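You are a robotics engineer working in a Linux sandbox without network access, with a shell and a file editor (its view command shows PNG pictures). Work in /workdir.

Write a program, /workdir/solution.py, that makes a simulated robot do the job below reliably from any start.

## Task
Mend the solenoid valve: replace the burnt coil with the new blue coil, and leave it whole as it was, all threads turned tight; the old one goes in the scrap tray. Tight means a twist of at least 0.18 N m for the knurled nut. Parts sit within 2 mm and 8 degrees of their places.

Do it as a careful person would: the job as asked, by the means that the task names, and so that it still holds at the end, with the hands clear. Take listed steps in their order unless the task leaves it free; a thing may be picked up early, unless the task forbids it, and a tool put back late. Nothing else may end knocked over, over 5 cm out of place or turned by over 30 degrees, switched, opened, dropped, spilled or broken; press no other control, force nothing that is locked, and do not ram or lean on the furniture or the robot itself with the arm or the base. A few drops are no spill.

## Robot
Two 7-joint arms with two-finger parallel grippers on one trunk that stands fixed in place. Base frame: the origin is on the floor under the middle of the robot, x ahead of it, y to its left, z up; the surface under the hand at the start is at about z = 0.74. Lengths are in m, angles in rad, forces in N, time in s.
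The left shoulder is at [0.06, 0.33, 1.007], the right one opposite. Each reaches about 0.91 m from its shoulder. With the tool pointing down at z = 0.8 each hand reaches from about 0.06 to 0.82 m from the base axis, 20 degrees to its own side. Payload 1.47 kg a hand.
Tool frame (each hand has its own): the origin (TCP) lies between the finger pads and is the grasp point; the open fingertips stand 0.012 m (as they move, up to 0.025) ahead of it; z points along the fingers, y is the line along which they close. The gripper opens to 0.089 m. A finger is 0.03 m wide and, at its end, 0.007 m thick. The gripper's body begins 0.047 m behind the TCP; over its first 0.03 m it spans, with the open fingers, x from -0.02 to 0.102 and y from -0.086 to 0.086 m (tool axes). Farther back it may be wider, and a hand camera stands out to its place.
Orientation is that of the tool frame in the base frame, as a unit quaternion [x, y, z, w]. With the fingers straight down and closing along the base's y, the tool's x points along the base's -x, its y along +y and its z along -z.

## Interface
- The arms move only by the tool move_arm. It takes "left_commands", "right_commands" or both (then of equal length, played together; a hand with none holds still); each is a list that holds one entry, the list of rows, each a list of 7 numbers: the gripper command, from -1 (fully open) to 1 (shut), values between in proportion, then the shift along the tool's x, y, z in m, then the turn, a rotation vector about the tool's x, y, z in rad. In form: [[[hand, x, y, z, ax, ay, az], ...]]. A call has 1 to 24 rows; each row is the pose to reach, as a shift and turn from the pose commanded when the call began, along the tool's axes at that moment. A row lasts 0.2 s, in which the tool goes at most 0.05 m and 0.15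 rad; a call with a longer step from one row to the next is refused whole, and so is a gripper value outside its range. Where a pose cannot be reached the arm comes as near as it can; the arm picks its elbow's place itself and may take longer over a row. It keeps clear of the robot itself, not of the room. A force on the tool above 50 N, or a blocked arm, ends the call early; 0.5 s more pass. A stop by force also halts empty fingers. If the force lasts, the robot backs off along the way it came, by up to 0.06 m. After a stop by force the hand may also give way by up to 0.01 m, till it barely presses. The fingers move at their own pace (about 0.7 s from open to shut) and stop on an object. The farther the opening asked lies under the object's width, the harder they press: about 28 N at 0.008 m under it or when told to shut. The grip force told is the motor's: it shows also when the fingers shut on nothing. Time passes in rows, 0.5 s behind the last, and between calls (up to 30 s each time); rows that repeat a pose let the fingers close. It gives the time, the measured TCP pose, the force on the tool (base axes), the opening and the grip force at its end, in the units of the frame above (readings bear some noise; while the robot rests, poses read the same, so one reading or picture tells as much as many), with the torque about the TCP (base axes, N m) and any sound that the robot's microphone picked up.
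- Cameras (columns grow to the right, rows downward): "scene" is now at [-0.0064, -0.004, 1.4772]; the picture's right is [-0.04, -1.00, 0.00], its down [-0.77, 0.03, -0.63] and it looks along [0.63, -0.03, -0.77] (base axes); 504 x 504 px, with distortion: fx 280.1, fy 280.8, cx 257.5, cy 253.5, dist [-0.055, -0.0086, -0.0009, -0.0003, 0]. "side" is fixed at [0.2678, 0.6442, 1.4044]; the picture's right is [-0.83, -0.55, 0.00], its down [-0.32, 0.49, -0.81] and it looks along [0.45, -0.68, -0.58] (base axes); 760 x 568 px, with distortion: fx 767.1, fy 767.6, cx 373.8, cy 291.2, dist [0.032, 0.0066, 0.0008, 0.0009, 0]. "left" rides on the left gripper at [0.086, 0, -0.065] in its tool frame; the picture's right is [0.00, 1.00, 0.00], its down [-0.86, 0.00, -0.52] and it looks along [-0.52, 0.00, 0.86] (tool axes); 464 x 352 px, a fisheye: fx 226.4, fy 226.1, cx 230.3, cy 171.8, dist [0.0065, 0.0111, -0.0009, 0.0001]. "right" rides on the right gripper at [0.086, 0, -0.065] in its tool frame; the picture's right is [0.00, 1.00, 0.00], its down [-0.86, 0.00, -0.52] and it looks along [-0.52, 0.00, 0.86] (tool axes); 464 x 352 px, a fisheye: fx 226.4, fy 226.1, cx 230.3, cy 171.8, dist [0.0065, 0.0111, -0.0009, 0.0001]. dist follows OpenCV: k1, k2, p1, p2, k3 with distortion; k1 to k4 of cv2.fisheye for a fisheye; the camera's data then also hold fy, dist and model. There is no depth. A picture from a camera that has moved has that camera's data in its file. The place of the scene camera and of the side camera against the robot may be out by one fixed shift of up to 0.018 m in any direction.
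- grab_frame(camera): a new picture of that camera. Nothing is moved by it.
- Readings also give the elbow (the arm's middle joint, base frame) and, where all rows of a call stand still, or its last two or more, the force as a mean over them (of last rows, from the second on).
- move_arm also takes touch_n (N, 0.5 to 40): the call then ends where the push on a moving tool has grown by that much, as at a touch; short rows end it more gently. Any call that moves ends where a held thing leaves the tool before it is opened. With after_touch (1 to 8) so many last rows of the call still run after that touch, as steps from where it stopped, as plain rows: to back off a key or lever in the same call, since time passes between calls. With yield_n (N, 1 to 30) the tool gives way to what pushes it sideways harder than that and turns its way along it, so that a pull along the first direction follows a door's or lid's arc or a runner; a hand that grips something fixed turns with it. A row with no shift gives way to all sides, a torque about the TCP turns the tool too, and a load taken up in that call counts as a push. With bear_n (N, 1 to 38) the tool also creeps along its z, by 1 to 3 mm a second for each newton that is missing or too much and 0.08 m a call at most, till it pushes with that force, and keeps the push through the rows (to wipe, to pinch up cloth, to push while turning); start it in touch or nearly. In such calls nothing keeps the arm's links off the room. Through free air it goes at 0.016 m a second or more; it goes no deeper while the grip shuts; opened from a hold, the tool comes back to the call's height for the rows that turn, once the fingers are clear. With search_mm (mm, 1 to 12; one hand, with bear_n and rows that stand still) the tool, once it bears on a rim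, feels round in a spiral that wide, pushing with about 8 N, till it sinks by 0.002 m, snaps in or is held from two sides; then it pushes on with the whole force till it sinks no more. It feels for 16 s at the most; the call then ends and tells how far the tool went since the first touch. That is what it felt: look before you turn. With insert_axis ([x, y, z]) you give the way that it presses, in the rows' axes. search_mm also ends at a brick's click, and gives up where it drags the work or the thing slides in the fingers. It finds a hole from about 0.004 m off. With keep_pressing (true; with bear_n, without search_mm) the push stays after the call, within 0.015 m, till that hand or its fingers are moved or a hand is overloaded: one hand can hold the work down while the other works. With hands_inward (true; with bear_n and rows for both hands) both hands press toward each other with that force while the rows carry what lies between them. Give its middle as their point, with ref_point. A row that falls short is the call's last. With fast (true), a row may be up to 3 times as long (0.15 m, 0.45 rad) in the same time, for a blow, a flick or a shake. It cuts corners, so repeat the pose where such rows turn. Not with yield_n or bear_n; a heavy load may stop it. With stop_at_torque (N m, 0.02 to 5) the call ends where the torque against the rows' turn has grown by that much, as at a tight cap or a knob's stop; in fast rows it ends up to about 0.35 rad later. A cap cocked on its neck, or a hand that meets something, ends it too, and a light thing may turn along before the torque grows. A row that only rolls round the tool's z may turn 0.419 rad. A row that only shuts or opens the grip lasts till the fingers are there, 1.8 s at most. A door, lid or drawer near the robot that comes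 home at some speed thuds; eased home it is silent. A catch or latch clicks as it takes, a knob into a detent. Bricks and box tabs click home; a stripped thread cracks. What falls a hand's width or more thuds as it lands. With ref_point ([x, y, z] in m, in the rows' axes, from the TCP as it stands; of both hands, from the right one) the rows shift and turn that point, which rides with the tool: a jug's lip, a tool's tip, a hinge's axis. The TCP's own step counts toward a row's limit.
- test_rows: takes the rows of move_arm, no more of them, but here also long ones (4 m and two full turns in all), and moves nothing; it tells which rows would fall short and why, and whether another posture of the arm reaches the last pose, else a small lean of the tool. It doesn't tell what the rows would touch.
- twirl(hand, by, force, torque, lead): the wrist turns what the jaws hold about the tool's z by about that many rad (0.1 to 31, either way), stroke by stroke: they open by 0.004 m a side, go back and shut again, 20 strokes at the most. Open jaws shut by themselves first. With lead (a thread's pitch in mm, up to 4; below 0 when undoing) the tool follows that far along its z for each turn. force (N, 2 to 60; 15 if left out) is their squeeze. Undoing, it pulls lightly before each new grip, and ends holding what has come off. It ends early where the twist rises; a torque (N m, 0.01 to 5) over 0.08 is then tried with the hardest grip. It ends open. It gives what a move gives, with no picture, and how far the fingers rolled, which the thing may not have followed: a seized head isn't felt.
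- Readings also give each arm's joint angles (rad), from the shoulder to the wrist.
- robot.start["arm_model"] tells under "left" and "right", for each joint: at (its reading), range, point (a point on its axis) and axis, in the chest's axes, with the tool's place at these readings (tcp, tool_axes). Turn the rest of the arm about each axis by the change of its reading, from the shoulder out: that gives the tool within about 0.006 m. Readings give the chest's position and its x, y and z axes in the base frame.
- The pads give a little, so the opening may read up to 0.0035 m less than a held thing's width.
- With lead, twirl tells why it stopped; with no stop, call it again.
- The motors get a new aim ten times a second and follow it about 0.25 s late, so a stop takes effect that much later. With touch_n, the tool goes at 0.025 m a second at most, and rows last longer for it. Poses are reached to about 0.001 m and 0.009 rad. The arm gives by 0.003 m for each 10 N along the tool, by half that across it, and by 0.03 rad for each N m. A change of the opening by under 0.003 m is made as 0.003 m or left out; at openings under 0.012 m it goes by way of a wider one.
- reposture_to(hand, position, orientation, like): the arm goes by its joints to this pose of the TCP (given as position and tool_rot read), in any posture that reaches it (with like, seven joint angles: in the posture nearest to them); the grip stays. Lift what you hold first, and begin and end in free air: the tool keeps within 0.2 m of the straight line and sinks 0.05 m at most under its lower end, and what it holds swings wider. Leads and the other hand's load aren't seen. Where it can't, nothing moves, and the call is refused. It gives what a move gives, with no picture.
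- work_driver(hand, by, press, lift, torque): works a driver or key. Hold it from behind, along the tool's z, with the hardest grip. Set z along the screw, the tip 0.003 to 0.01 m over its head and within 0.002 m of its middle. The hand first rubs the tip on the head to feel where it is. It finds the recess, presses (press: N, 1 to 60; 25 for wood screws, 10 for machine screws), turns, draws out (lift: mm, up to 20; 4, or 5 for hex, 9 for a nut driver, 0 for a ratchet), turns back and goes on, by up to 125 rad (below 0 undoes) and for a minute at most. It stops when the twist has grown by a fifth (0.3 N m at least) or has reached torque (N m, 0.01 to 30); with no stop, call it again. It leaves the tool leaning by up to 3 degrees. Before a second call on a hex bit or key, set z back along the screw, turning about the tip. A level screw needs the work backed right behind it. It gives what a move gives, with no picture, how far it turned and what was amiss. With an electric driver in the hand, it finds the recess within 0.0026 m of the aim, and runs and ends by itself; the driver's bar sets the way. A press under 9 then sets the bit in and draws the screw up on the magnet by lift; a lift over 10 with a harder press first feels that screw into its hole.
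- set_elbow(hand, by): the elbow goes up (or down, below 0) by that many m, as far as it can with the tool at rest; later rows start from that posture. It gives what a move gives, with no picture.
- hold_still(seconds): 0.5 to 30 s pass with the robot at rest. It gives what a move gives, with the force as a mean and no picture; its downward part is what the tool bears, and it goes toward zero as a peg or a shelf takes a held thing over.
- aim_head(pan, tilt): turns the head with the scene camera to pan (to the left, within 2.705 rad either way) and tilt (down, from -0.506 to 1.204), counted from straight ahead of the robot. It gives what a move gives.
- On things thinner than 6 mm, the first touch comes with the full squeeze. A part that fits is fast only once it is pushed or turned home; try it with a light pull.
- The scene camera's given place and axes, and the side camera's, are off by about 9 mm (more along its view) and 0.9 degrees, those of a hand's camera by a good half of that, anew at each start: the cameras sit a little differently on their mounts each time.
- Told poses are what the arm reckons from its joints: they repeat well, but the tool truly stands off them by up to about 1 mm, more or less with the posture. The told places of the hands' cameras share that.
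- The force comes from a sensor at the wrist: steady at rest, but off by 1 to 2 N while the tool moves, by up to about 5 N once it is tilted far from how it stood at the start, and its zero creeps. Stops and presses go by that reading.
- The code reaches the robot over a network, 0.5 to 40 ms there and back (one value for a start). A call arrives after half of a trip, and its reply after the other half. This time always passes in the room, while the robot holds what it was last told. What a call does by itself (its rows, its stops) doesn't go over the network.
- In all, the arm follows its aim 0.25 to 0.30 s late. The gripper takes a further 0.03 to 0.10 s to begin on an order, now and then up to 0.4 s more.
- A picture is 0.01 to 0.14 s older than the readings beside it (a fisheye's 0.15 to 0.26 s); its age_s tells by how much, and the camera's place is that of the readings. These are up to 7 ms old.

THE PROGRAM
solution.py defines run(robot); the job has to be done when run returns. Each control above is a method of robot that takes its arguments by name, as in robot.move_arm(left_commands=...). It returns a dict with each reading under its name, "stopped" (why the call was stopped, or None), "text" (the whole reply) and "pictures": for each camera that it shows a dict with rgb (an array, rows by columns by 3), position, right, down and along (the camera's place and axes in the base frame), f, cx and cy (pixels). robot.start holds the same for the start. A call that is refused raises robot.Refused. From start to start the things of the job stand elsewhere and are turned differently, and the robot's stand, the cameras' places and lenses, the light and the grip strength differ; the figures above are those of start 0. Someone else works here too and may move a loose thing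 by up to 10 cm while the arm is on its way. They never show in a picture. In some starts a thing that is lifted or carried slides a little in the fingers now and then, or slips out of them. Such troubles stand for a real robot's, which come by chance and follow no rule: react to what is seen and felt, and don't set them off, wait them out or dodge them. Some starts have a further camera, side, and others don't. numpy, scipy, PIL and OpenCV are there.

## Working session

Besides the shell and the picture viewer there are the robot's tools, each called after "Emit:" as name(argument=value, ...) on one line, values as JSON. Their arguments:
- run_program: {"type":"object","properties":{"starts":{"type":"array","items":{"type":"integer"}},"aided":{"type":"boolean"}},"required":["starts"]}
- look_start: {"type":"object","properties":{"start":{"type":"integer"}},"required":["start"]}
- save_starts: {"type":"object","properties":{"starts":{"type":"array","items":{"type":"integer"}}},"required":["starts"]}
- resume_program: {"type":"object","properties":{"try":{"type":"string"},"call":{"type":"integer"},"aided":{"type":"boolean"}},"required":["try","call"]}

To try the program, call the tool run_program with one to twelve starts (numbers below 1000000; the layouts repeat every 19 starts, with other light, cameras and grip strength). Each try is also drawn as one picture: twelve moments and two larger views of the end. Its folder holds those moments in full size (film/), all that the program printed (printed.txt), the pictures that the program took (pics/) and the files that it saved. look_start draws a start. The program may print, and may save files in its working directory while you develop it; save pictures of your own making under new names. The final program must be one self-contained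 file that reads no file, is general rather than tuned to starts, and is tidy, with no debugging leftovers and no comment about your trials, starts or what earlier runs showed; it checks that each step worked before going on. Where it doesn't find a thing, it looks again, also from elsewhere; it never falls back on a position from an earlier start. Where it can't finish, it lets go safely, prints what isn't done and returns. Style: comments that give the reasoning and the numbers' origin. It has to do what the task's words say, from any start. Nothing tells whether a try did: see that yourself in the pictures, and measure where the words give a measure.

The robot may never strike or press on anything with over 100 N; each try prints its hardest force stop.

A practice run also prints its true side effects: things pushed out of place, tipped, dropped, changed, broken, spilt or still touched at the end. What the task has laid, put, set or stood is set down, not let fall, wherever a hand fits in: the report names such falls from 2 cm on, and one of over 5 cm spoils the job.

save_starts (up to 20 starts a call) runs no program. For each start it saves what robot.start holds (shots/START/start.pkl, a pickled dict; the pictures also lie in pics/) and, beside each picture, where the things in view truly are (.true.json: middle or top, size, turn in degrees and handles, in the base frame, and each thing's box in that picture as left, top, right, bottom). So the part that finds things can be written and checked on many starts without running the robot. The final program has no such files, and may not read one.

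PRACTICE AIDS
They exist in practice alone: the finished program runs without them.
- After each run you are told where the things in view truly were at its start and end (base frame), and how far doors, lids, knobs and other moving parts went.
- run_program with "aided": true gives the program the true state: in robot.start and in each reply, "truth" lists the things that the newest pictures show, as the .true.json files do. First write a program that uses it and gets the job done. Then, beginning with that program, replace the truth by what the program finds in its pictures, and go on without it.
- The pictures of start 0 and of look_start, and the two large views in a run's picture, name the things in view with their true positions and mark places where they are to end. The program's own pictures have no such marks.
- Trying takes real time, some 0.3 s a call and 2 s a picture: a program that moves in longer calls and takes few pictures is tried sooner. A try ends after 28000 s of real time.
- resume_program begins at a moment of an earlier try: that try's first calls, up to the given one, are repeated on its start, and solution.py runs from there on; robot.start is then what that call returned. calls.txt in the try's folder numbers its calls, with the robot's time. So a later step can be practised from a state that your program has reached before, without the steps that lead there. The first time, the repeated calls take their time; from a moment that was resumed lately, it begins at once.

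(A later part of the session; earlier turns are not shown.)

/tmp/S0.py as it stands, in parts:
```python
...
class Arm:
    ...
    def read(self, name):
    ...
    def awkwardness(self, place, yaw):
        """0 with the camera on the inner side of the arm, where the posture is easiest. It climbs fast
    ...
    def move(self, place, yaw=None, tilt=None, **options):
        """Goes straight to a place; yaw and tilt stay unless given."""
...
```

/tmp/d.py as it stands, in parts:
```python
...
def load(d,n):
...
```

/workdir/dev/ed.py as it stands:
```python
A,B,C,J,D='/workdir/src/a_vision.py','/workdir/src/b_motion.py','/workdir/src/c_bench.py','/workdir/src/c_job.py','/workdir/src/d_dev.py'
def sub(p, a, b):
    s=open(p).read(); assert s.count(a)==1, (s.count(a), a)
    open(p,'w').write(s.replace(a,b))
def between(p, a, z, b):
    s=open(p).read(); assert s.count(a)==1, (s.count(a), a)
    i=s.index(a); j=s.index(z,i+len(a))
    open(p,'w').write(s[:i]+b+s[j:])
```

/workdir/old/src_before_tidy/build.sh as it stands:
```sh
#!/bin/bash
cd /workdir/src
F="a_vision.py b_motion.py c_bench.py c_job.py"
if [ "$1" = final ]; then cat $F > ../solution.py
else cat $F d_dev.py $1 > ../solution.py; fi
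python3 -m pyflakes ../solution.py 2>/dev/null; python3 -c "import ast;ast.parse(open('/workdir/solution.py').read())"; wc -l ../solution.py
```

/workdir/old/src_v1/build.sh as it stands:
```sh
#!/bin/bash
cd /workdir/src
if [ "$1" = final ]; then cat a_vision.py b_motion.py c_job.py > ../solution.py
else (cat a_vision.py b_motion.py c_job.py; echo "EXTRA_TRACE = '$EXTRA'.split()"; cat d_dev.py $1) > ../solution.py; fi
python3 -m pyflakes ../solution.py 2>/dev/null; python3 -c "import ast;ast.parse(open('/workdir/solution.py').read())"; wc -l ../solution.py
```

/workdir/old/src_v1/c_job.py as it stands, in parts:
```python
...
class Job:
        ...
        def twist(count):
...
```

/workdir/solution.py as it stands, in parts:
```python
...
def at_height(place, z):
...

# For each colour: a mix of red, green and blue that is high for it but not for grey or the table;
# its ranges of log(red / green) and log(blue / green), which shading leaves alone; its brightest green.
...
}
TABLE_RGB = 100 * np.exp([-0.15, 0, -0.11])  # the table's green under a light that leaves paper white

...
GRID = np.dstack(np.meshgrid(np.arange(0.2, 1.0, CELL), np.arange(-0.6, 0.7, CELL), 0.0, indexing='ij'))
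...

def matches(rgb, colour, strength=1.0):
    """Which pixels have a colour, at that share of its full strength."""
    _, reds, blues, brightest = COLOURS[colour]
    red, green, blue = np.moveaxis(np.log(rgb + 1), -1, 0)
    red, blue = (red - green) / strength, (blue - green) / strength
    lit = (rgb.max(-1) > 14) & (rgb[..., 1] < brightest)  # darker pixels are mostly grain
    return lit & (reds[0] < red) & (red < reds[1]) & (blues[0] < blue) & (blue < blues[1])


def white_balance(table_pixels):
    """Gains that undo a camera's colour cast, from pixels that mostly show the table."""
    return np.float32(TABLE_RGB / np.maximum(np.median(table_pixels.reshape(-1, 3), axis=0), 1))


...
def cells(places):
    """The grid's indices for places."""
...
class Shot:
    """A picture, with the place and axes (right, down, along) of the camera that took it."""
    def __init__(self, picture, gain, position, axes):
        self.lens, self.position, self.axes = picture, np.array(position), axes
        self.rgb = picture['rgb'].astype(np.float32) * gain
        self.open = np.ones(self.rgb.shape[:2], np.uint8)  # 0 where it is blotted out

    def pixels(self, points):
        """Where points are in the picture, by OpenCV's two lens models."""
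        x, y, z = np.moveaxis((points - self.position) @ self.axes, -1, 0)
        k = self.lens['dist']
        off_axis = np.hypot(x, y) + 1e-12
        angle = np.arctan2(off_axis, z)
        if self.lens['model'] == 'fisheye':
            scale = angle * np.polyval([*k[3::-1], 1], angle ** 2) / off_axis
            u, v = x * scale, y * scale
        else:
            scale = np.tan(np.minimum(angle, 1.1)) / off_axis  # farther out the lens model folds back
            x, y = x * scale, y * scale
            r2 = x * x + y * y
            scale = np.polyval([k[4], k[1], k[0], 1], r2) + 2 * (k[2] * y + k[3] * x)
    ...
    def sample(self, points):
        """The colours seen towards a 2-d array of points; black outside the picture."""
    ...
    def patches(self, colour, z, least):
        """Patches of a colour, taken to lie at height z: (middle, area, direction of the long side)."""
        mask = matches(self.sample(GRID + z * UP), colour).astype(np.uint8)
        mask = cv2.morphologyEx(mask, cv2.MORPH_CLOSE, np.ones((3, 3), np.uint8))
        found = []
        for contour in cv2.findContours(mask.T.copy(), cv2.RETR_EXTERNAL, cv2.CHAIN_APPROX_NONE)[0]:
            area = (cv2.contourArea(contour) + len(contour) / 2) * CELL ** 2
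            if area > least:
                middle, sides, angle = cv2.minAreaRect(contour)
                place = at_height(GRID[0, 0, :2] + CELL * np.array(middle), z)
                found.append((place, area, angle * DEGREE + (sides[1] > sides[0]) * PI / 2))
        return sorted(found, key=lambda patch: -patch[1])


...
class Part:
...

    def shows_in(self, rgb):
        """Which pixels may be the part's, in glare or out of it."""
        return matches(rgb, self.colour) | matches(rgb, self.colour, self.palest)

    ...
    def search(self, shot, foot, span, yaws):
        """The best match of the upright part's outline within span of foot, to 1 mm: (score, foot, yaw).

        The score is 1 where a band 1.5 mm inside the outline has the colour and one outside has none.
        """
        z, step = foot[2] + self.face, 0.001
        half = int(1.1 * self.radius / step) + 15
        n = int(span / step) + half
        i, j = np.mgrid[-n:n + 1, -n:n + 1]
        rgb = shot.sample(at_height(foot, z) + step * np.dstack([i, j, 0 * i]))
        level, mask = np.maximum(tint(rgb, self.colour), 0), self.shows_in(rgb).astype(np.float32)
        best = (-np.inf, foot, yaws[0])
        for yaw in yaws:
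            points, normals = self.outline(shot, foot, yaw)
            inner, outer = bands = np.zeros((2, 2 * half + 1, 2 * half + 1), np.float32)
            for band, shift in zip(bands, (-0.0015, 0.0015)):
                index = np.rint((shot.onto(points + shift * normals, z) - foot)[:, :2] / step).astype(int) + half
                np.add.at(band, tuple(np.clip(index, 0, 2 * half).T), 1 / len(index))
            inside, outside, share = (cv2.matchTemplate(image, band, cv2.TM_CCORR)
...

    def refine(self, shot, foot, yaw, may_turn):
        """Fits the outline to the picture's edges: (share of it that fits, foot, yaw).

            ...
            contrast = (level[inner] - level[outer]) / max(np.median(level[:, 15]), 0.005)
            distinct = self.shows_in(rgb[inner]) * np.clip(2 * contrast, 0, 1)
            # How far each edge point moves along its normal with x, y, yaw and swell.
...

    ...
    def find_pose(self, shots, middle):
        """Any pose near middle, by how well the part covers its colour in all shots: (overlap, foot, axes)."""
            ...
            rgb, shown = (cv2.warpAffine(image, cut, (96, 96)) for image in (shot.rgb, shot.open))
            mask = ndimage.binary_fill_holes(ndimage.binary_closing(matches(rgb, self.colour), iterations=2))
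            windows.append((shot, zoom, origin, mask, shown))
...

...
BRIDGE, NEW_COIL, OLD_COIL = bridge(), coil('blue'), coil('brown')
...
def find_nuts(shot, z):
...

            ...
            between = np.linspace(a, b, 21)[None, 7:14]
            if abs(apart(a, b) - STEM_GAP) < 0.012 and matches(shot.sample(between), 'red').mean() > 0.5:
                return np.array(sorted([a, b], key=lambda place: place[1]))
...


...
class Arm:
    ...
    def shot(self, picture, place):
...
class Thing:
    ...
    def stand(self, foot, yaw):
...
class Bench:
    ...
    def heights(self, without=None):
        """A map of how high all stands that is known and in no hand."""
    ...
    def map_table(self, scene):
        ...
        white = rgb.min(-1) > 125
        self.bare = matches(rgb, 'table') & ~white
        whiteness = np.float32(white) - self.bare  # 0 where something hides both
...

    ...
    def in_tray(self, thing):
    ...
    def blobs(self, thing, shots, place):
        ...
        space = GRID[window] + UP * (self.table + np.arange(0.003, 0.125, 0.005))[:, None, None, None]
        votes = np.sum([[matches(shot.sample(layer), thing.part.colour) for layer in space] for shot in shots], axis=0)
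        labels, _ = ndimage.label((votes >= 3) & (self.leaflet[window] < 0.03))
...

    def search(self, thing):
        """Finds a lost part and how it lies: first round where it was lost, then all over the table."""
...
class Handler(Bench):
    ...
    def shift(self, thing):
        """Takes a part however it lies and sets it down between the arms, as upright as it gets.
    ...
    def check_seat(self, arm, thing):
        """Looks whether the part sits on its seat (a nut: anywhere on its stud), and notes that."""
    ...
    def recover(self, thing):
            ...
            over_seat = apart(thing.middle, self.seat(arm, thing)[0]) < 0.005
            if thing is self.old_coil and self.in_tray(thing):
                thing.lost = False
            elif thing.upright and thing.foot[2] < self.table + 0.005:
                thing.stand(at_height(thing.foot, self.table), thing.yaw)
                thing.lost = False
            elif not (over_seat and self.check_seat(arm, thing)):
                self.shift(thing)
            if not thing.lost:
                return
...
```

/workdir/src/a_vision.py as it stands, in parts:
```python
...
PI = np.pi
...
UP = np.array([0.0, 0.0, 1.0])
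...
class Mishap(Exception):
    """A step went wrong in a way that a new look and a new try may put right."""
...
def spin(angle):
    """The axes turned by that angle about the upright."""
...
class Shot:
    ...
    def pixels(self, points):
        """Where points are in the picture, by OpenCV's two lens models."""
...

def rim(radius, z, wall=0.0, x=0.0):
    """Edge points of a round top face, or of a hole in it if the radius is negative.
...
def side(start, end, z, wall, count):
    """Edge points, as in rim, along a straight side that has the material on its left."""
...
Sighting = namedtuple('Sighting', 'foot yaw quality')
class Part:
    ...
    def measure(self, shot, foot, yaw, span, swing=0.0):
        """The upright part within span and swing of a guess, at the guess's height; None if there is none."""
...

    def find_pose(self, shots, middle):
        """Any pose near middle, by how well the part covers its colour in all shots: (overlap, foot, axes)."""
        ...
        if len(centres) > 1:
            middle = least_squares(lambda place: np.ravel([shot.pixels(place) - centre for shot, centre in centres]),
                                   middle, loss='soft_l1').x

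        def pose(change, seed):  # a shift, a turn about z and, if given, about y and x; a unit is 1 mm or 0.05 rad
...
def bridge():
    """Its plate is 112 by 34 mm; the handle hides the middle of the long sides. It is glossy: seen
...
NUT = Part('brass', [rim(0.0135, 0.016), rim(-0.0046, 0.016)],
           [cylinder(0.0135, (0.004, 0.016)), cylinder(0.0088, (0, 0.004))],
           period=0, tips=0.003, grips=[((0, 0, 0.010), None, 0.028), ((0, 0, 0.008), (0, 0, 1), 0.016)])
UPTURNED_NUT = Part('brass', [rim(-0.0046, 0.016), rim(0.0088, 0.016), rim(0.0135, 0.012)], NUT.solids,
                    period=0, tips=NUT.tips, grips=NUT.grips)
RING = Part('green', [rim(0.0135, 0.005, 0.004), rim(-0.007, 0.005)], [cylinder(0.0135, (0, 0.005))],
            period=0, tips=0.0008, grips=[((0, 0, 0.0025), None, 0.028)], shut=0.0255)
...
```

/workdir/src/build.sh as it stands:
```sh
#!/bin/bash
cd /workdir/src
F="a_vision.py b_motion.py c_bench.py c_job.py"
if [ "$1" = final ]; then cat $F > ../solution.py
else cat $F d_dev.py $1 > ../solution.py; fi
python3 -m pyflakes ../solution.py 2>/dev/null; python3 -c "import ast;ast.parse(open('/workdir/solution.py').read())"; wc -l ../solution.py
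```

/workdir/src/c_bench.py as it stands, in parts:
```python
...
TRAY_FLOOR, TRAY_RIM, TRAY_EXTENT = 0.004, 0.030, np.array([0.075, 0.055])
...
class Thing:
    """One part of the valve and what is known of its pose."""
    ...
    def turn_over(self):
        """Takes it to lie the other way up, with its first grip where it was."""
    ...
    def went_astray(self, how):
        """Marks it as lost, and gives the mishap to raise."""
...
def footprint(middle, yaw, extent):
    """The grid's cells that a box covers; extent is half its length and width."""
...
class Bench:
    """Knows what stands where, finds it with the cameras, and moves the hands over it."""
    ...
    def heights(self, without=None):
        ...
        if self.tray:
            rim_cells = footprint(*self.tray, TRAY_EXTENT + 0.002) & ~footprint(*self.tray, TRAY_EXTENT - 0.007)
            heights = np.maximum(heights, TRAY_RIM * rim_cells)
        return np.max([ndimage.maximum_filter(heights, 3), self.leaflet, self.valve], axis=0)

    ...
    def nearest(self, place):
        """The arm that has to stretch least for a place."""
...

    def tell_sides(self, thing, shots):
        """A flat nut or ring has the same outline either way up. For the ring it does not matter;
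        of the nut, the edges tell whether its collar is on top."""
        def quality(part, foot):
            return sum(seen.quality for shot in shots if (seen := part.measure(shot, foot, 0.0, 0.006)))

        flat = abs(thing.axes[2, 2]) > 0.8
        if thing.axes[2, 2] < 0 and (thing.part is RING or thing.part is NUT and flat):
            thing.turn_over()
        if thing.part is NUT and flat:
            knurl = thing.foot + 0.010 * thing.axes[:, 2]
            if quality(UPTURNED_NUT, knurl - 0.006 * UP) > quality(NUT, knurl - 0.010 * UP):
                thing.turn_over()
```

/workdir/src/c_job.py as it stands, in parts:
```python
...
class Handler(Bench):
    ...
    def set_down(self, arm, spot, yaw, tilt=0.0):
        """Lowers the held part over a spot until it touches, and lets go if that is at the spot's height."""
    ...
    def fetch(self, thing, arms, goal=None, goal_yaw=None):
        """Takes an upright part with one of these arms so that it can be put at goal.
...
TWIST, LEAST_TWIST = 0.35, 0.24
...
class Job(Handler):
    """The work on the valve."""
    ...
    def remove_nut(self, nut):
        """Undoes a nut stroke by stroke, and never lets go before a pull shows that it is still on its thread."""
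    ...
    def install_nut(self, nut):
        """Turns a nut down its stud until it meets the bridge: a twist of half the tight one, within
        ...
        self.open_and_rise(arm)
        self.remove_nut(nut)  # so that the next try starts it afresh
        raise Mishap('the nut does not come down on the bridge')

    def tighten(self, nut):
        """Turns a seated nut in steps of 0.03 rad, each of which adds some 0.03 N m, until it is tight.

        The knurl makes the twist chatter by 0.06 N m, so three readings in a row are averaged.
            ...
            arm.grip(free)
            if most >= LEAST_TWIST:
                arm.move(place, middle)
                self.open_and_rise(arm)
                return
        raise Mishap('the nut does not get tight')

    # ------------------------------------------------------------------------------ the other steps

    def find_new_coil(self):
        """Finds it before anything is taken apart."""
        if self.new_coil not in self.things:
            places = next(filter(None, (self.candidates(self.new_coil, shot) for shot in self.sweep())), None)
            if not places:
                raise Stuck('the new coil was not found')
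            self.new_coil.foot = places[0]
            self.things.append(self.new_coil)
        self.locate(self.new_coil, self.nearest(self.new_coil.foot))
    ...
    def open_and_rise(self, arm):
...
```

```bash
cd /workdir; cat > /tmp/e.py <<'E'
from ed import *
import re
between(A,"# For each colour: a mix","TABLE_RGB =",'''# For each colour: a mix of red, green and blue that is high for it but not for grey or the table, and
# its ranges of log(red / green) and log(blue / green), which shading leaves alone.
# The ranges are those of the parts' own pixels after white balance, widened for grain.
COLOURS = {
    'brass': ((0, 1, -1), (-0.12, 0.6), (-9, -0.6)),
    'red': ((1, -1, 0), (0.5, 9), (-0.5, 0.4)),
    'blue': ((-0.5, -0.5, 1), (-9, 0), (0.22, 9)),
    'green': ((-1.3, 1, -0.1), (-9, -0.42), (-9, -0.1)),
    'brown': ((1, -0.6, -0.6), (0.08, 0.5), (-0.6, -0.03)),
    'table': ((-1, 1, 0), (-0.33, -0.04), (-0.25, 0.02)),
}
''')
between(A,"def matches(rgb","def white_balance",'')
sub(A,'''  # 0 where it is blotted out

''','''  # 0 where it is blotted out
        table = self.rgb[self.matches(self.rgb, 'table')]
        self.light = np.percentile(table[:, 1], 75) if len(table) else TABLE_RGB[1]  # its green out of the shadows

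    def matches(self, rgb, colour, strength=1.0):
        """Which of these pixels of the picture have a colour, at that share of its full strength."""
        _, reds, blues = COLOURS[colour]
        red, green, blue = np.moveaxis(np.log(rgb + 1), -1, 0)
        red, blue = (red - green) / strength, (blue - green) / strength
        lit = rgb.max(-1) > 14  # darker pixels are mostly grain
        if colour == 'brown':  # wood has the same hue, but is as bright as the table; the burnt coil 0.6 of that
            lit &= rgb[..., 1] < 0.8 * self.light
        return lit & (reds[0] < red) & (red < reds[1]) & (blues[0] < blue) & (blue < blues[1])

''')
sub(A,"mask = matches(self.sample(GRID","mask = self.matches(self.sample(GRID")
sub(A,'''    def shows_in(self, rgb):
        """Which pixels may be the part's, in glare or out of it."""
        return matches(rgb, self.colour) | matches(rgb, self.colour, self.palest)''','''    def shows_in(self, shot, rgb):
        """Which of these pixels of a shot may be the part's, in glare or out of it."""
        return shot.matches(rgb, self.colour) | shot.matches(rgb, self.colour, self.palest)''')
sub(A,"self.shows_in(rgb).astype","self.shows_in(shot, rgb).astype")
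sub(A,"self.shows_in(rgb[inner])","self.shows_in(shot, rgb[inner])")
sub(A,"binary_closing(matches(rgb, self.colour)","binary_closing(shot.matches(rgb, self.colour)")
sub(A,"and matches(shot.sample(between)","and shot.matches(shot.sample(between)")
sub(C,"self.bare = matches(rgb","self.bare = scene.matches(rgb")
sub(C,"        votes = np.sum([[matches(shot.sample(layer), thing.part.colour) for layer in space] for shot in shots], axis=0)",
"        votes = sum(np.array([shot.matches(shot.sample(layer), thing.part.colour) for layer in space], int)\n                    for shot in shots)")
sub(J,'''            if thing is self.old_coil and self.in_tray(thing):
                thing.lost = False
            elif thing.upright and thing.foot[2] < self.table + 0.005:
                thing.stand(at_height(thing.foot, self.table), thing.yaw)
                thing.lost = False
            elif not (over_seat and self.check_seat(arm, thing)):
                self.shift(thing)
''','''            support = self.table + self.heights(thing)[cells(thing.middle)]  # the table, or what it has fallen on
            standing = thing.upright and abs(thing.foot[2] - support) < 0.005  # the search is good to that
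            if standing:
                thing.stand(at_height(thing.foot, support), thing.yaw)
            if thing is self.old_coil and self.in_tray(thing) or standing and support == self.table:
                thing.lost = False
            elif not (over_seat and self.check_seat(arm, thing)):
                self.shift(thing)
''')
E
PYTHONPATH=dev python3 /tmp/e.py; src/build.sh final; python3 dev/lint.py | grep -v "self$"; grep -n "[^.]matches(" solution.py; sed -n '/^TABLE_RGB/,/^def told_axes/p' solution.py
cat > /tmp/g.py <<'E'
import sys,numpy as np,time
sys.path[:0]=['/workdir','/tmp']; import solution as S
from d import load
foot=np.array([.4515,.003,.74])
for n in 429,441,444,447,451,466,469,472,476:
    sh=load('050_start3030',n); sc,f,y=S.OLD_COIL.search(sh,foot,.012,S.PI+4*S.DEGREE*np.arange(-3,4)); print(n,round(sh.light),round(sc,2),round(S.OLD_COIL.refine(sh,f,y,True)[0],2),f,end=' | ')
print(S.OLD_COIL.find_pose([load('050_start3030',n) for n in (466,469,472,476)],foot+[0,0,.02]))
t=time.time(); S.Shot(sh.lens,1,sh.position,sh.axes); print(time.time()-t)
E
python3 /tmp/g.py
```

```text
1649 ../solution.py
long []
119:    def matches(self, rgb, colour, strength=1.0):
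TABLE_RGB = 100 * np.exp([-0.15, 0, -0.11])  # the table's green under a light that leaves paper white

# What the arms reach of the table is searched and mapped as a grid of cells, each half a ring's thickness.
CELL = 0.0025
GRID = np.dstack(np.meshgrid(np.arange(0.2, 1.0, CELL), np.arange(-0.6, 0.7, CELL), 0.0, indexing='ij'))


def tint(rgb, colour):
    """How much of a colour there is. Gamma is undone, so that blur does not shift an edge."""
    return (rgb / 100) ** 2.2 @ np.float32(COLOURS[colour][0])


def white_balance(table_pixels):
    """Gains that undo a camera's colour cast, from pixels that mostly show the table."""
    return np.float32(TABLE_RGB / np.maximum(np.median(table_pixels.reshape(-1, 3), axis=0), 1))


def told_axes(picture):
429 141 0.85 0.33 [ 0.4585 -0.003   0.74  ] | 441 157 0.62 0.4 [ 0.4505 -0.007   0.74  ] | 444 145 0.66 0.39 [ 0.4605 -0.001   0.74  ] | 447 143 0.71 0.44 [0.4555 0.01   0.74  ] | 451 155 0.67 0.34 [0.4445 0.007  0.74  ] | 466 150 0.59 0.43 [ 0.4485 -0.006   0.74  ] | 469 126 0.56 0.28 [ 0.4605 -0.003   0.74  ] | 472 147 0.59 0.41 [0.4585 0.01   0.74  ] | 476 157 0.62 0.34 [0.4465 0.009  0.74  ] | (np.float64(0.6491716754438444), array([0.45363849, 0.00431033, 0.73116213]), array([[-0.95891635,  0.28368899,  0.        ],
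       [-0.28368899, -0.95891635,  0.        ],
       [ 0.        ,  0.        ,  1.        ]]))
0.011147499084472656
```

```bash
cd /workdir; cat > /tmp/e.py <<'E'
from ed import *
sub(C,'''            rim_cells = footprint(*self.tray, TRAY_EXTENT + 0.002) & ~footprint(*self.tray, TRAY_EXTENT - 0.007)
            heights = np.maximum(heights, TRAY_RIM * rim_cells)
''','''            tray = np.where(footprint(*self.tray, TRAY_EXTENT - 0.007), TRAY_FLOOR, TRAY_RIM)
            heights = np.maximum(heights, tray * footprint(*self.tray, TRAY_EXTENT + 0.002))
''')
E
PYTHONPATH=dev python3 /tmp/e.py; src/build.sh final; python3 dev/lint.py | grep -v "self$"
cat > dev/ontop.py <<'E'


# the ring and a nut are put on the bridge's plate and in the tray, and marked as lost
_rng = np.random.default_rng()
_steps = Job.steps
def _ontop(self):
    def put(first, where):
        thing = self.ring if first else self.nuts[0]
        if where == 'bridge':
            spot = self.bridge.foot + self.bridge.axes @ [_rng.choice([-1, 1]) * _rng.uniform(0.033, 0.044), _rng.uniform(-0.006, 0.006), 0.005]
            yaw = self.bridge.yaw
        else:
            spot = at_height(self.tray[0], self.table + TRAY_FLOOR) + spin(self.tray[1]) @ [_rng.uniform(-0.04, 0.04), 0, 0]
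            yaw = self.tray[1]
        arm = self.fetch(thing, [self.nearest(spot)]).arm
        yaw = min((yaw, yaw + PI), key=lambda y: arm.awkwardness(spot, y))
        ok = self.set_down(arm, spot, yaw)
        print('put', thing.name, where, ok); thing.lost = True
    s, k = _steps(self), bool(_rng.integers(2))
    return s[:7] + [('a', lambda: put(k, 'bridge')), ('b', lambda: put(not k, 'tray'))] + s[7:]
Job.steps = _ontop
E
src/build.sh ../dev/ontop.py
```

```text
1649 ../solution.py
long []
1833 ../solution.py
```

Emit:
run_program(starts=[3030,2045,2046,2047], aided=true)

```text
start 3030: the program ran to its end; ended at 2731 s after 2702 calls; force stops 1, the hardest at 50 N; side effects: none; picture: runs/051_start3030/film.png
truly, at the start (base frame, m): grey coil middle [0.62, 0.201, 0.801], turned -90.0 degrees; blue coil middle [0.504, 0.099, 0.761], turned -88.0 degrees; clamp bridge middle [0.627, 0.165, 0.838], turned -90.0 degrees; knurled nut middle [0.627, 0.201, 0.84], turned -90.0 degrees; knurled nut middle [0.627, 0.129, 0.84], turned -90.0 degrees; burnt coil middle [0.62, 0.129, 0.801], turned -90.0 degrees; scrap tray inside top [0.627, -0.179, 0.744], turned -83.0 degrees; ribbed parts board middle [0.627, 0.395, 0.75], turned -90.0 degrees
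truly, at the end (base frame, m): grey coil middle [0.62, 0.201, 0.801], turned -90.0 degrees; blue coil middle [0.621, 0.128, 0.801], turned -90.0 degrees; clamp bridge middle [0.627, 0.166, 0.838], turned -91.0 degrees; knurled nut middle [0.627, 0.201, 0.84], turned -8.0 degrees; knurled nut middle [0.627, 0.129, 0.84], turned 176.0 degrees; burnt coil middle [0.622, -0.177, 0.765], turned -101.0 degrees; scrap tray inside top [0.627, -0.179, 0.744], turned -83.0 degrees; ribbed parts board middle [0.627, 0.395, 0.75], turned -90.0 degrees; scrap tray middle [0.627, -0.179, 0.755], turned -83.0 degrees
put seal ring bridge True
put nut tray True
Trying again: the nut does not get tight.
Trying again: the left arm did not get where it was sent.
Trying again: the nut does not get tight.
Trying again: the nut does not get tight.
Trying again: the nut does not get tight.
Trying again: the nut does not get tight.
Trying again: the nut does not get tight.
Trying again: the nut does not get tight.
Trying again: the nut does not get tight.
Trying again: the nut does not get tight.
Trying again: the nut does not get tight.
Trying again: the nut does not get tight.
Stopped, because the nut does not get tight. Not done: tighten the first nut; tighten the second nut.

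start 2045: the program ran to its end; ended at 1391 s after 979 calls; force stops 0; side effects: none; picture: runs/051_start2045/film.png
truly, at the start (base frame, m): grey coil middle [0.57, 0.201, 0.801], turned -90.0 degrees; blue coil middle [0.668, 0.145, 0.761], turned -76.0 degrees; clamp bridge middle [0.577, 0.165, 0.838], turned -90.0 degrees; knurled nut middle [0.577, 0.201, 0.84], turned -90.0 degrees; knurled nut middle [0.577, 0.129, 0.84], turned -90.0 degrees; burnt coil middle [0.57, 0.129, 0.801], turned -90.0 degrees; scrap tray inside top [0.46, -0.022, 0.744], turned -56.0 degrees; ribbed parts board middle [0.577, 0.395, 0.75], turned -90.0 degrees; scrap tray middle [0.46, -0.022, 0.755], turned -56.0 degrees
truly, at the end (base frame, m): grey coil middle [0.57, 0.201, 0.801], turned -90.0 degrees; blue coil middle [0.668, 0.145, 0.761], turned -76.0 degrees; seal ring middle [0.577, 0.202, 0.824], turned -90.0 degrees; seal ring middle [0.37, 0.08, 0.742], turned -43.0 degrees; clamp bridge middle [0.421, 0.44, 0.751], turned -56.0 degrees; knurled nut middle [0.411, 0.151, 0.748], turned -97.0 degrees; knurled nut middle [0.446, -0.041, 0.752], turned -101.0 degrees; burnt coil middle [0.57, 0.129, 0.801], turned -90.0 degrees; scrap tray inside top [0.459, -0.022, 0.744], turned -56.0 degrees; ribbed parts board middle [0.577, 0.395, 0.75], turned -90.0 degrees
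put seal ring bridge True
put nut tray True
Trying again: the nut was missed by the fingers.
Trying again: the nut was missed by the fingers.
Trying again: the nut was missed by the fingers.
Trying again: the nut was missed by the fingers.
Trying again: the nut was missed by the fingers.
Trying again: the nut was missed by the fingers.
Trying again: the nut was missed by the fingers.
Trying again: the nut was missed by the fingers.
Trying again: the nut was missed by the fingers.
Trying again: the nut was missed by the fingers.
Trying again: the nut was missed by the fingers.
Trying again: the nut was missed by the fingers.
Stopped, because the nut was missed by the fingers. Not done: put the burnt coil in the scrap tray; fit the new coil; fit the seal ring; fit the bridge; screw on the first nut; screw on the second nut; tighten the first nut; tighten the second nut.

start 2046: the program ran to its end; ended at 1589 s after 1164 calls; force stops 0; side effects: none; picture: runs/051_start2046/film.png
truly, at the start (base frame, m): grey coil middle [0.62, 0.251, 0.801], turned -90.0 degrees; blue coil middle [0.689, 0.129, 0.761], turned 160.0 degrees; clamp bridge middle [0.627, 0.215, 0.838], turned -90.0 degrees; knurled nut middle [0.627, 0.251, 0.84], turned -90.0 degrees; knurled nut middle [0.627, 0.179, 0.84], turned -90.0 degrees; burnt coil middle [0.62, 0.179, 0.801], turned -90.0 degrees; scrap tray inside top [0.584, -0.07, 0.744], turned -52.0 degrees; ribbed parts board middle [0.627, 0.445, 0.75], turned -90.0 degrees; scrap tray middle [0.584, -0.07, 0.755], turned -52.0 degrees
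truly, at the end (base frame, m): grey coil middle [0.62, 0.251, 0.801], turned -90.0 degrees; blue coil middle [0.62, 0.179, 0.801], turned -91.0 degrees; clamp bridge middle [0.627, 0.216, 0.838], turned -90.0 degrees; knurled nut middle [0.627, 0.251, 0.84], turned 46.0 degrees; knurled nut middle [0.627, 0.179, 0.84], turned -31.0 degrees; burnt coil middle [0.579, -0.069, 0.765], turned -105.0 degrees; scrap tray inside top [0.584, -0.071, 0.744], turned -52.0 degrees; ribbed parts board middle [0.627, 0.445, 0.75], turned -90.0 degrees; scrap tray middle [0.584, -0.071, 0.755], turned -52.0 degrees
put seal ring bridge True
Trying again: the nut slipped out of the fingers.
put nut tray True
Trying again: the nut is not where it was left.
The valve is mended.

start 2047: the program ran to its end; ended at 1539 s after 1088 calls; force stops 0; side effects: none; picture: runs/051_start2047/film.png
truly, at the start (base frame, m): grey coil middle [0.57, 0.151, 0.801], turned -90.0 degrees; blue coil middle [0.698, -0.036, 0.761], turned 155.0 degrees; clamp bridge middle [0.577, 0.115, 0.838], turned -90.0 degrees; knurled nut middle [0.577, 0.151, 0.84], turned -90.0 degrees; knurled nut middle [0.577, 0.079, 0.84], turned -90.0 degrees; burnt coil middle [0.57, 0.079, 0.801], turned -90.0 degrees; scrap tray inside top [0.618, -0.178, 0.744], turned -88.0 degrees; scrap tray middle [0.618, -0.178, 0.755], turned -88.0 degrees
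truly, at the end (base frame, m): grey coil middle [0.57, 0.151, 0.801], turned -90.0 degrees; blue coil middle [0.57, 0.079, 0.801], turned -89.0 degrees; clamp bridge middle [0.577, 0.115, 0.838], turned -90.0 degrees; knurled nut middle [0.577, 0.151, 0.84], turned -42.0 degrees; knurled nut middle [0.577, 0.079, 0.84], turned 85.0 degrees; burnt coil middle [0.615, -0.176, 0.765], turned -120.0 degrees; scrap tray inside top [0.618, -0.178, 0.744], turned -88.0 degrees; ribbed parts board middle [0.577, 0.345, 0.75], turned -90.0 degrees; scrap tray middle [0.618, -0.178, 0.755], turned -88.0 degrees
put seal ring bridge True
put nut tray True
The valve is mended.
```

```bash
cd /workdir; src/build.sh final; for s in 3030 2045 2046 2047; do echo == $s; grep -E "pose |FOUND|SEAT|!!|shift|STOP|TEXT" runs/051_start$s/dev.txt | grep -v "torque grew" | head -13 | cut -c1-175; done; grep -c "torque grew" runs/051_start3030/dev.txt
```

```text
1649 ../solution.py
== 3030
  pose green pic 414 [0.3559 0.0789 0.7503] -> 0.78 [0.3562 0.0806 0.7493] up [ 0. -0. -1.] 0.9s
  ->  FOUND seal ring [0.3562 0.0806 0.7443] yaw 5 lean 0 ERR [-0.8 -0.4 -0.2] dyaw 97 TRUE [0.357, 0.081, 0.747] tilt 0
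 [414 t558] shift seal ring
  pose brass pic 482 [ 0.6279 -0.1912  0.7595] -> 0.80 [ 0.6235 -0.1826  0.7571] up [ 0.4829 -0.8757  0.    ] 1.2s
  ->  FOUND nut [ 0.6235 -0.1826  0.7571] yaw 29 lean 90 ERR [-4.5  8.4 13.1] dyaw 172 TRUE [0.628, -0.191, 0.752] tilt 0
 [482 t651] shift nut
  pose brass pic 523 [ 0.448  -0.072   0.7564] -> 0.76 [ 0.4415 -0.0651  0.7549] up [ 0.5602 -0.8284  0.    ] 1.1s
  ->  FOUND nut [ 0.4415 -0.0651  0.7549] yaw 34 lean 90 ERR [-5.5  8.9  8.9] dyaw -180 TRUE [0.447, -0.074, 0.754] tilt 90
 [523 t716] shift nut
  pose brass pic 565 [ 0.4516 -0.0713  0.7536] -> 0.86 [ 0.4517 -0.0711  0.7564] up [ 0. -0. -1.] 1.1s
  ->  FOUND nut [ 0.4517 -0.0711  0.7364] yaw 8 lean 0 ERR [ 0.7 -0.1 -3.6] dyaw 139 TRUE [0.451, -0.071, 0.748] tilt 180
  [565 t779] shift burnt coil
  -> True SEAT new coil [0.6271 0.1275 0.7806] yaw -180 lean 0 ERR [ 0.6 -1.6  0.6] dyaw -1 TRUE [0.62, 0.129, 0.801] tilt 0
== 2045
  pose green pic 415 [0.3966 0.4709 0.7488] -> 0.77 [0.4017 0.4707 0.7433] up [0. 0. 1.] 0.8s
  ->  FOUND seal ring [0.4017 0.4707 0.7433] yaw 5 lean 0 ERR [ 0.7 -0.3 -1.2] dyaw 48 TRUE [0.401, 0.471, 0.747] tilt 0
 [415 t567] shift seal ring
  pose brass pic 486 [ 0.4736 -0.0376  0.7583] -> 0.84 [ 0.4652 -0.0432  0.7575] up [0.7872 0.6167 0.    ] 1.1s
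  ->  FOUND nut [ 0.4652 -0.0432  0.7575] yaw 128 lean 90 ERR [-6.8 -5.2 13.5] dyaw -121 TRUE [0.472, -0.038, 0.752] tilt 0
 [486 t665] shift nut
   !! Mishap the nut was missed by the fingers
  pose brass pic 527 [ 0.456  -0.0525  0.7583] -> 0.84 [ 0.4511 -0.0447  0.7576] up [ 0.5084 -0.8611  0.    ] 1.3s
  ->  FOUND nut [ 0.4511 -0.0447  0.7576] yaw 31 lean 90 ERR [-3.9  8.3 13.6] dyaw 141 TRUE [0.455, -0.053, 0.752] tilt 0
 [527 t724] shift nut
   !! Mishap the nut was missed by the fingers
  pose brass pic 570 [ 0.4547 -0.0513  0.7587] -> 0.84 [ 0.4602 -0.0593  0.7571] up [-0.5813  0.8137  0.    ] 1.0s
  ->  FOUND nut [ 0.4602 -0.0593  0.7571] yaw -144 lean 90 ERR [ 6.2 -7.3 13.1] dyaw -36 TRUE [0.454, -0.052, 0.752] tilt 0
== 2046
  pose green pic 417 [0.4519 0.4058 0.7486] -> 0.77 [0.4533 0.4061 0.7486] up [ 0. -0. -1.] 0.9s
  ->  FOUND seal ring [0.4533 0.4061 0.7436] yaw 29 lean 0 ERR [ 1.3  0.1 -0.9] dyaw 86 TRUE [0.452, 0.406, 0.747] tilt 0
 [417 t551] shift seal ring
 STOP 461 stopped in row 8 (right hand): the held thing left the tool; the commanded pose is now the measured one [0.5583, -0.0206, 0.8185]
 !! Mishap the nut slipped out of the fingers
  pose brass pic 490 [ 0.5146 -0.0015  0.7544] -> 0.91 [ 0.5113 -0.0041  0.7418] up [0. 0. 1.] 1.1s
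  ->  FOUND nut [ 0.5113 -0.0041  0.7418] yaw 14 lean 0 ERR [ 0.3 -0.1  1.8] dyaw -124 TRUE [0.511, -0.004, 0.748] tilt 0
 [493 t652] shift nut
  pose brass pic 569 [ 0.5844 -0.0663  0.7564] -> 0.83 [ 0.5779 -0.0587  0.7569] up [ 0.4594 -0.8882  0.    ] 1.1s
  ->  FOUND nut [ 0.5779 -0.0587  0.7569] yaw 27 lean 90 ERR [-4.1  9.3 12.9] dyaw -109 TRUE [0.582, -0.068, 0.752] tilt 0
 [569 t746] shift nut
  pose brass pic 612 [0.4556 0.0734 0.7573] -> 0.88 [0.4615 0.0662 0.7546] up [-0.6273  0.7788  0.    ] 0.9s
  ->  FOUND nut [0.4615 0.0662 0.7546] yaw -141 lean 90 ERR [ 5.5 -5.8  8.6] dyaw -7 TRUE [0.456, 0.072, 0.754] tilt 90
== 2047
  pose green pic 417 [0.3425 0.0954 0.7516] -> 0.80 [0.3396 0.0907 0.7489] up [ 0. -0. -1.] 0.8s
  ->  FOUND seal ring [0.3396 0.0907 0.7439] yaw 11 lean 0 ERR [ 0.6  0.7 -0.6] dyaw 93 TRUE [0.339, 0.09, 0.747] tilt 0
 [417 t572] shift seal ring
  pose brass pic 509 [ 0.6241 -0.2125  0.7553] -> 0.83 [ 0.6119 -0.2157  0.7576] up [0.9677 0.2521 0.    ] 1.1s
  ->  FOUND nut [ 0.6119 -0.2157  0.7576] yaw 105 lean 90 ERR [-8.1 -2.7 13.6] dyaw -107 TRUE [0.62, -0.213, 0.752] tilt 0
 [509 t708] shift nut
  pose brass pic 553 [ 0.3736 -0.0029  0.7562] -> 0.89 [0.367  0.0033 0.7541] up [ 0.6947 -0.7193  0.    ] 1.1s
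  ->  FOUND nut [0.367  0.0033 0.7541] yaw 44 lean 90 ERR [-5.   6.3  8.1] dyaw -3 TRUE [0.372, -0.003, 0.754] tilt 90
 [553 t778] shift nut
  pose brass pic 598 [0.3828 0.0002 0.754 ] -> 0.92 [ 0.3793 -0.0011  0.7598] up [ 0. -0. -1.] 1.0s
  ->  FOUND nut [ 0.3793 -0.0011  0.7398] yaw 19 lean 0 ERR [ 0.3 -0.1 -0.2] dyaw 18 TRUE [0.379, -0.001, 0.748] tilt 0
  [623 t894] shift new coil
  -> True SEAT new coil [0.5764 0.0789 0.7799] yaw 180 lean 0 ERR [-0.1 -0.2 -0.1] dyaw -1 TRUE [0.57, 0.079, 0.801] tilt 0
2
```

```bash
cd /workdir; grep -n -E "STEP 1[3-6]|STOP|TIGHT" runs/051_start3030/dev.txt | tail -9 | cut -c1-190; sed -n 12,40p runs/051_start3030/torque.txt | awk '{printf "%s/%s ", $3,$4}'; echo
cat > dev/nutpose.py <<'E'
import sys,glob,pickle,numpy as np
sys.path.insert(0,'/workdir'); import solution as S
from scipy.optimize import least_squares
def all_round(part,shots,foot):
    for span in (0.01,0.003):
        seen=[(sh,s) for sh in shots if (s:=part.measure(sh,foot,0.0,span))]
        if len(seen)<3: return 0.0,foot
        top=part.face*S.UP
        foot=least_squares(lambda p:np.ravel([sh.pixels(p+top)-sh.pixels(s.foot+top) for sh,s in seen]),foot,loss='soft_l1').x
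    return sum(s.quality for _,s in seen)/len(shots),foot
rows=[]
for f in sorted(glob.glob('/workdir/runs/0[3-5]*/poses.pkl')):
    try: K=pickle.load(open(f,'rb'))
    except Exception: continue
    for p in K:
        if p['colour']!='brass' or p['result'][0]<.55: continue
        ov,foot,axes=p['result']; mid=foot+axes@S.NUT.middle
        T=[x for x in p['truth'] or [] if 'nut' in x['name'] and np.linalg.norm(np.array(x['centre'])-mid)<.02]
        if not T: continue
        shots=[S.Shot(s['lens'],np.float32(s['gain']),s['position'],s['axes']) for s in p['shots']]
        a=all_round(S.NUT,shots,mid-.009*S.UP); b=all_round(S.UPTURNED_NUT,shots,mid-.007*S.UP)
        t=T[0]; z=t['centre'][2]-.008
        rows.append((t.get('tilt') or 0,f.split('/')[-2].replace('_start',':'),p['n'],round(np.degrees(np.arccos(np.clip(abs(axes[2,2]),0,1)))),round(a[0],2),round(b[0],2),round(1000*(a[1][2]-z),1),round(1000*(b[1][2]-z),1),t['centre'][2]))
pickle.dump(rows,open('/tmp/nutpose.pkl','wb'))
for name,sel in ('up',lambda t:t<10),('side',lambda t:10<=t<=170),('down',lambda t:t>170):
    R=[r for r in rows if sel(r[0])]; A=np.array([r[3:8] for r in R],float)
    print(name,len(R),'silhouette says flat',int((A[:,0]<37).sum()))
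    for k,n in (1,'qUp'),(2,'qDown'),(3,'dzUp'),(4,'dzDown'): print('  ',n,np.percentile(A[:,k],[0,10,50,90,100]).round(2))
    print('   diff',np.percentile(A[:,1]-A[:,2],[0,10,50,90,100]).round(2))
E
timeout 560 python3 dev/nutpose.py
```

```text
389:STEP 13 at call 721
428: STOP 771 stopped in row 5 (left hand): the torque grew by the amount asked; the commanded pose is now the measured one [0.627, 0.1271, 0.8577]
431:STEP 14 at call 773
469: STOP 902 stopped in row 10 (left hand): the torque grew by the amount asked; the commanded pose is now the measured one [0.6271, 0.2, 0.8601]
472:STEP 15 at call 904
491: STOP 1101 stopped in row 1 (left hand): the force on the tool passed its limit at 50 N (the readings are from after the  [0.6275, 0.128, 0.8578]
0.0/0.0345 0.0/0.0345 -0.02/0.0345 0.02/0.0284 0.03/0.0284 0.03/0.0284 0.03/0.0284 0.0/0.0284 0.02/0.0284 0.03/0.0284 0.02/0.0284 0.03/0.0284 0.01/0.0284 0.04/0.0284 0.0/0.0284 0.03/0.0284 0.03/0.0284 0.03/0.0284 0.04/0.0284 0.05/0.0284 0.02/0.0284 0.05/0.0284 0.03/0.0284 0.07/0.0284 0.05/0.0284 0.06/0.0284 0.05/0.0284 0.04/0.0284 0.03/0.0284 
up 103 silhouette says flat 52
   qUp [0.42 0.53 0.63 0.67 0.7 ]
   qDown [0.1  0.13 0.16 0.17 0.18]
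   dzUp [-0.6  -0.3   0.1   0.78  1.6 ]
   dzDown [-0.2  0.   0.8  1.8  3. ]
   diff [0.31 0.4  0.47 0.51 0.55]
side 36 silhouette says flat 0
   qUp [0. 0. 0. 0. 0.]
   qDown [0.   0.   0.   0.   0.08]
   dzUp [-1.6  -0.95 -0.4   0.1   0.6 ]
   dzDown [-0.7  1.   1.6  2.1  2.4]
   diff [-0.08  0.    0.    0.    0.  ]
down 16 silhouette says flat 16
   qUp [0.21 0.22 0.29 0.34 0.37]
   qDown [0.22 0.24 0.34 0.39 0.39]
   dzUp [-4.4  -4.2  -3.25 -1.6  -0.6 ]
   dzDown [-0.5  -0.3   0.1   0.55  1.2 ]
   diff [-0.11 -0.09 -0.04  0.    0.  ]
```

```bash
cd /workdir; cat > /tmp/e.py <<'E'
from ed import *
sub(A,'''def rim(radius''','''def triangulate(sights, guess):
    """The place that best agrees with pairs (shot, pixel)."""
    return least_squares(lambda place: np.ravel([shot.pixels(place) - pixel for shot, pixel in sights]),
                         guess, loss='soft_l1').x


def rim(radius''')
sub(A,'''            middle = least_squares(lambda place: np.ravel([shot.pixels(place) - centre for shot, centre in centres]),
                                   middle, loss='soft_l1').x
''','''            middle = triangulate(centres, middle)
''')
sub(A,'''    def find_pose(self''','''    def measure_all_round(self, shots, foot):
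        """As measure, for a round part seen from several sides, which gives its height too."""
        top = self.face * UP
        for span in (0.01, 0.003):
            seen = [(shot, found) for shot in shots if (found := self.measure(shot, foot, 0.0, span))]
            if len(seen) < 2:
                return Sighting(foot, 0.0, 0.0)
            foot = triangulate([(shot, shot.pixels(found.foot + top)) for shot, found in seen], foot + top) - top
        return Sighting(foot, 0.0, sum(found.quality for _, found in seen) / len(shots))

    def find_pose(self''')
s=open(C).read(); s=s[:s.index('    def tell_sides')]+'''    def tell_sides(self, thing, shots):
        """A flat nut or ring has the same outline either way up, and on red a nut may even seem to
        lie on its side. For the ring it does not matter; of the nut, the edges tell how it lies.

        Upright, its top's edges fit with a quality of 0.4 or more, three times as well as its
        underside's. Upside down, both fit alike, at 0.2 or more. On its side, neither reaches 0.1.
        """
        if thing.part in (NUT, RING) and thing.axes[2, 2] < 0 and (thing.part is RING or thing.axes[2, 2] < -0.8):
            thing.turn_over()
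        if thing.part is NUT:
            top, underside = (part.measure_all_round(shots, thing.middle - NUT.face / 2 * UP)
                              for part in (NUT, UPTURNED_NUT))
            if top.quality > max(2 * underside.quality, 0.15):
                thing.stand(top.foot, 0.0)
            elif underside.quality > 0.15:
                thing.foot, thing.axes = underside.foot + NUT.face * UP, np.diag([1.0, -1.0, -1.0])
'''
s=s.replace("        if thing.part in (NUT, RING) and thing.axes[2, 2] < 0 and (thing.part is RING or thing.axes[2, 2] < -0.8):","        if thing.part is RING and thing.axes[2, 2] < 0 or thing.part is NUT and thing.axes[2, 2] < -0.8:")
open(C,'w').write(s)
sub(J,'''        self.remove_nut(nut)  # so that the next try starts it afresh
        raise Mishap('the nut does not come down on the bridge')
''','''        self.remove_nut(nut)  # so that the next try looks at it and starts it afresh
        raise nut.went_astray('does not come down on the bridge')
''')
sub(J,'''    def tighten(self, nut):
        """Turns a seated nut in steps of 0.03 rad, each of which adds some 0.03 N m, until it is tight.
''','''    def twist(self, nut):
        """Turns a seated nut in steps of 0.03 rad, each of which adds some 0.03 N m; True once it is tight.
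''')
sub(J,'''            if most >= LEAST_TWIST:
                arm.move(place, middle)
                self.open_and_rise(arm)
                return
        raise Mishap('the nut does not get tight')
''','''            if most >= LEAST_TWIST:
                break
        arm.move(place, middle)
        self.open_and_rise(arm)
        return most >= LEAST_TWIST

    def tighten(self, nut):
        """A nut that stays slack may not be down yet. If running it down does not help, it is taken off."""
        for again in (False, True):
            if again or not nut.seated:
                self.install_nut(nut)
            if self.twist(nut):
                return
        self.remove_nut(nut)
        raise nut.went_astray('does not get tight')
''')
E
PYTHONPATH=dev python3 /tmp/e.py; src/build.sh final; python3 dev/lint.py | grep -v "self$"
cat > /tmp/h.py <<'E'
import sys,glob,pickle,numpy as np,collections
sys.path.insert(0,'/workdir'); import solution as S
C=collections.Counter(); E=collections.defaultdict(list)
for f in sorted(glob.glob('/workdir/runs/0[3-5]*/poses.pkl')):
    try: K=pickle.load(open(f,'rb'))
    except Exception: continue
    for p in K:
        if p['colour']!='brass' or p['result'][0]<.55: continue
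        t=S.Thing('nut',S.NUT,(1,0),0); _,t.foot,t.axes=p['result']
        T=[x for x in p['truth'] or [] if 'nut' in x['name'] and np.linalg.norm(np.array(x['centre'])-t.middle)<.02]
        if not T: continue
        S.Bench.tell_sides(None,t,[S.Shot(s['lens'],np.float32(s['gain']),s['position'],s['axes']) for s in p['shots']])
        k=lambda a:'up' if a<20 else 'down' if a>160 else 'side'
        key=k(T[0].get('tilt') or 0),k(np.degrees(np.arccos(np.clip(t.axes[2,2],-1,1)))); C[key]+=1
        E[key].append(1000*np.linalg.norm(t.foot+t.axes[:,2]*.008-T[0]['centre']))
for k in C: print(k,C[k],np.percentile(E[k],[50,100]).round(1))
E
timeout 400 python3 /tmp/h.py; src/build.sh ../dev/ontop.py
```

```text
1677 ../solution.py
long []
('up', 'up') 103 [0.6 1.8]
('down', 'down') 16 [0.5 1.5]
('side', 'side') 36 [1.  2.8]
1861 ../solution.py
```

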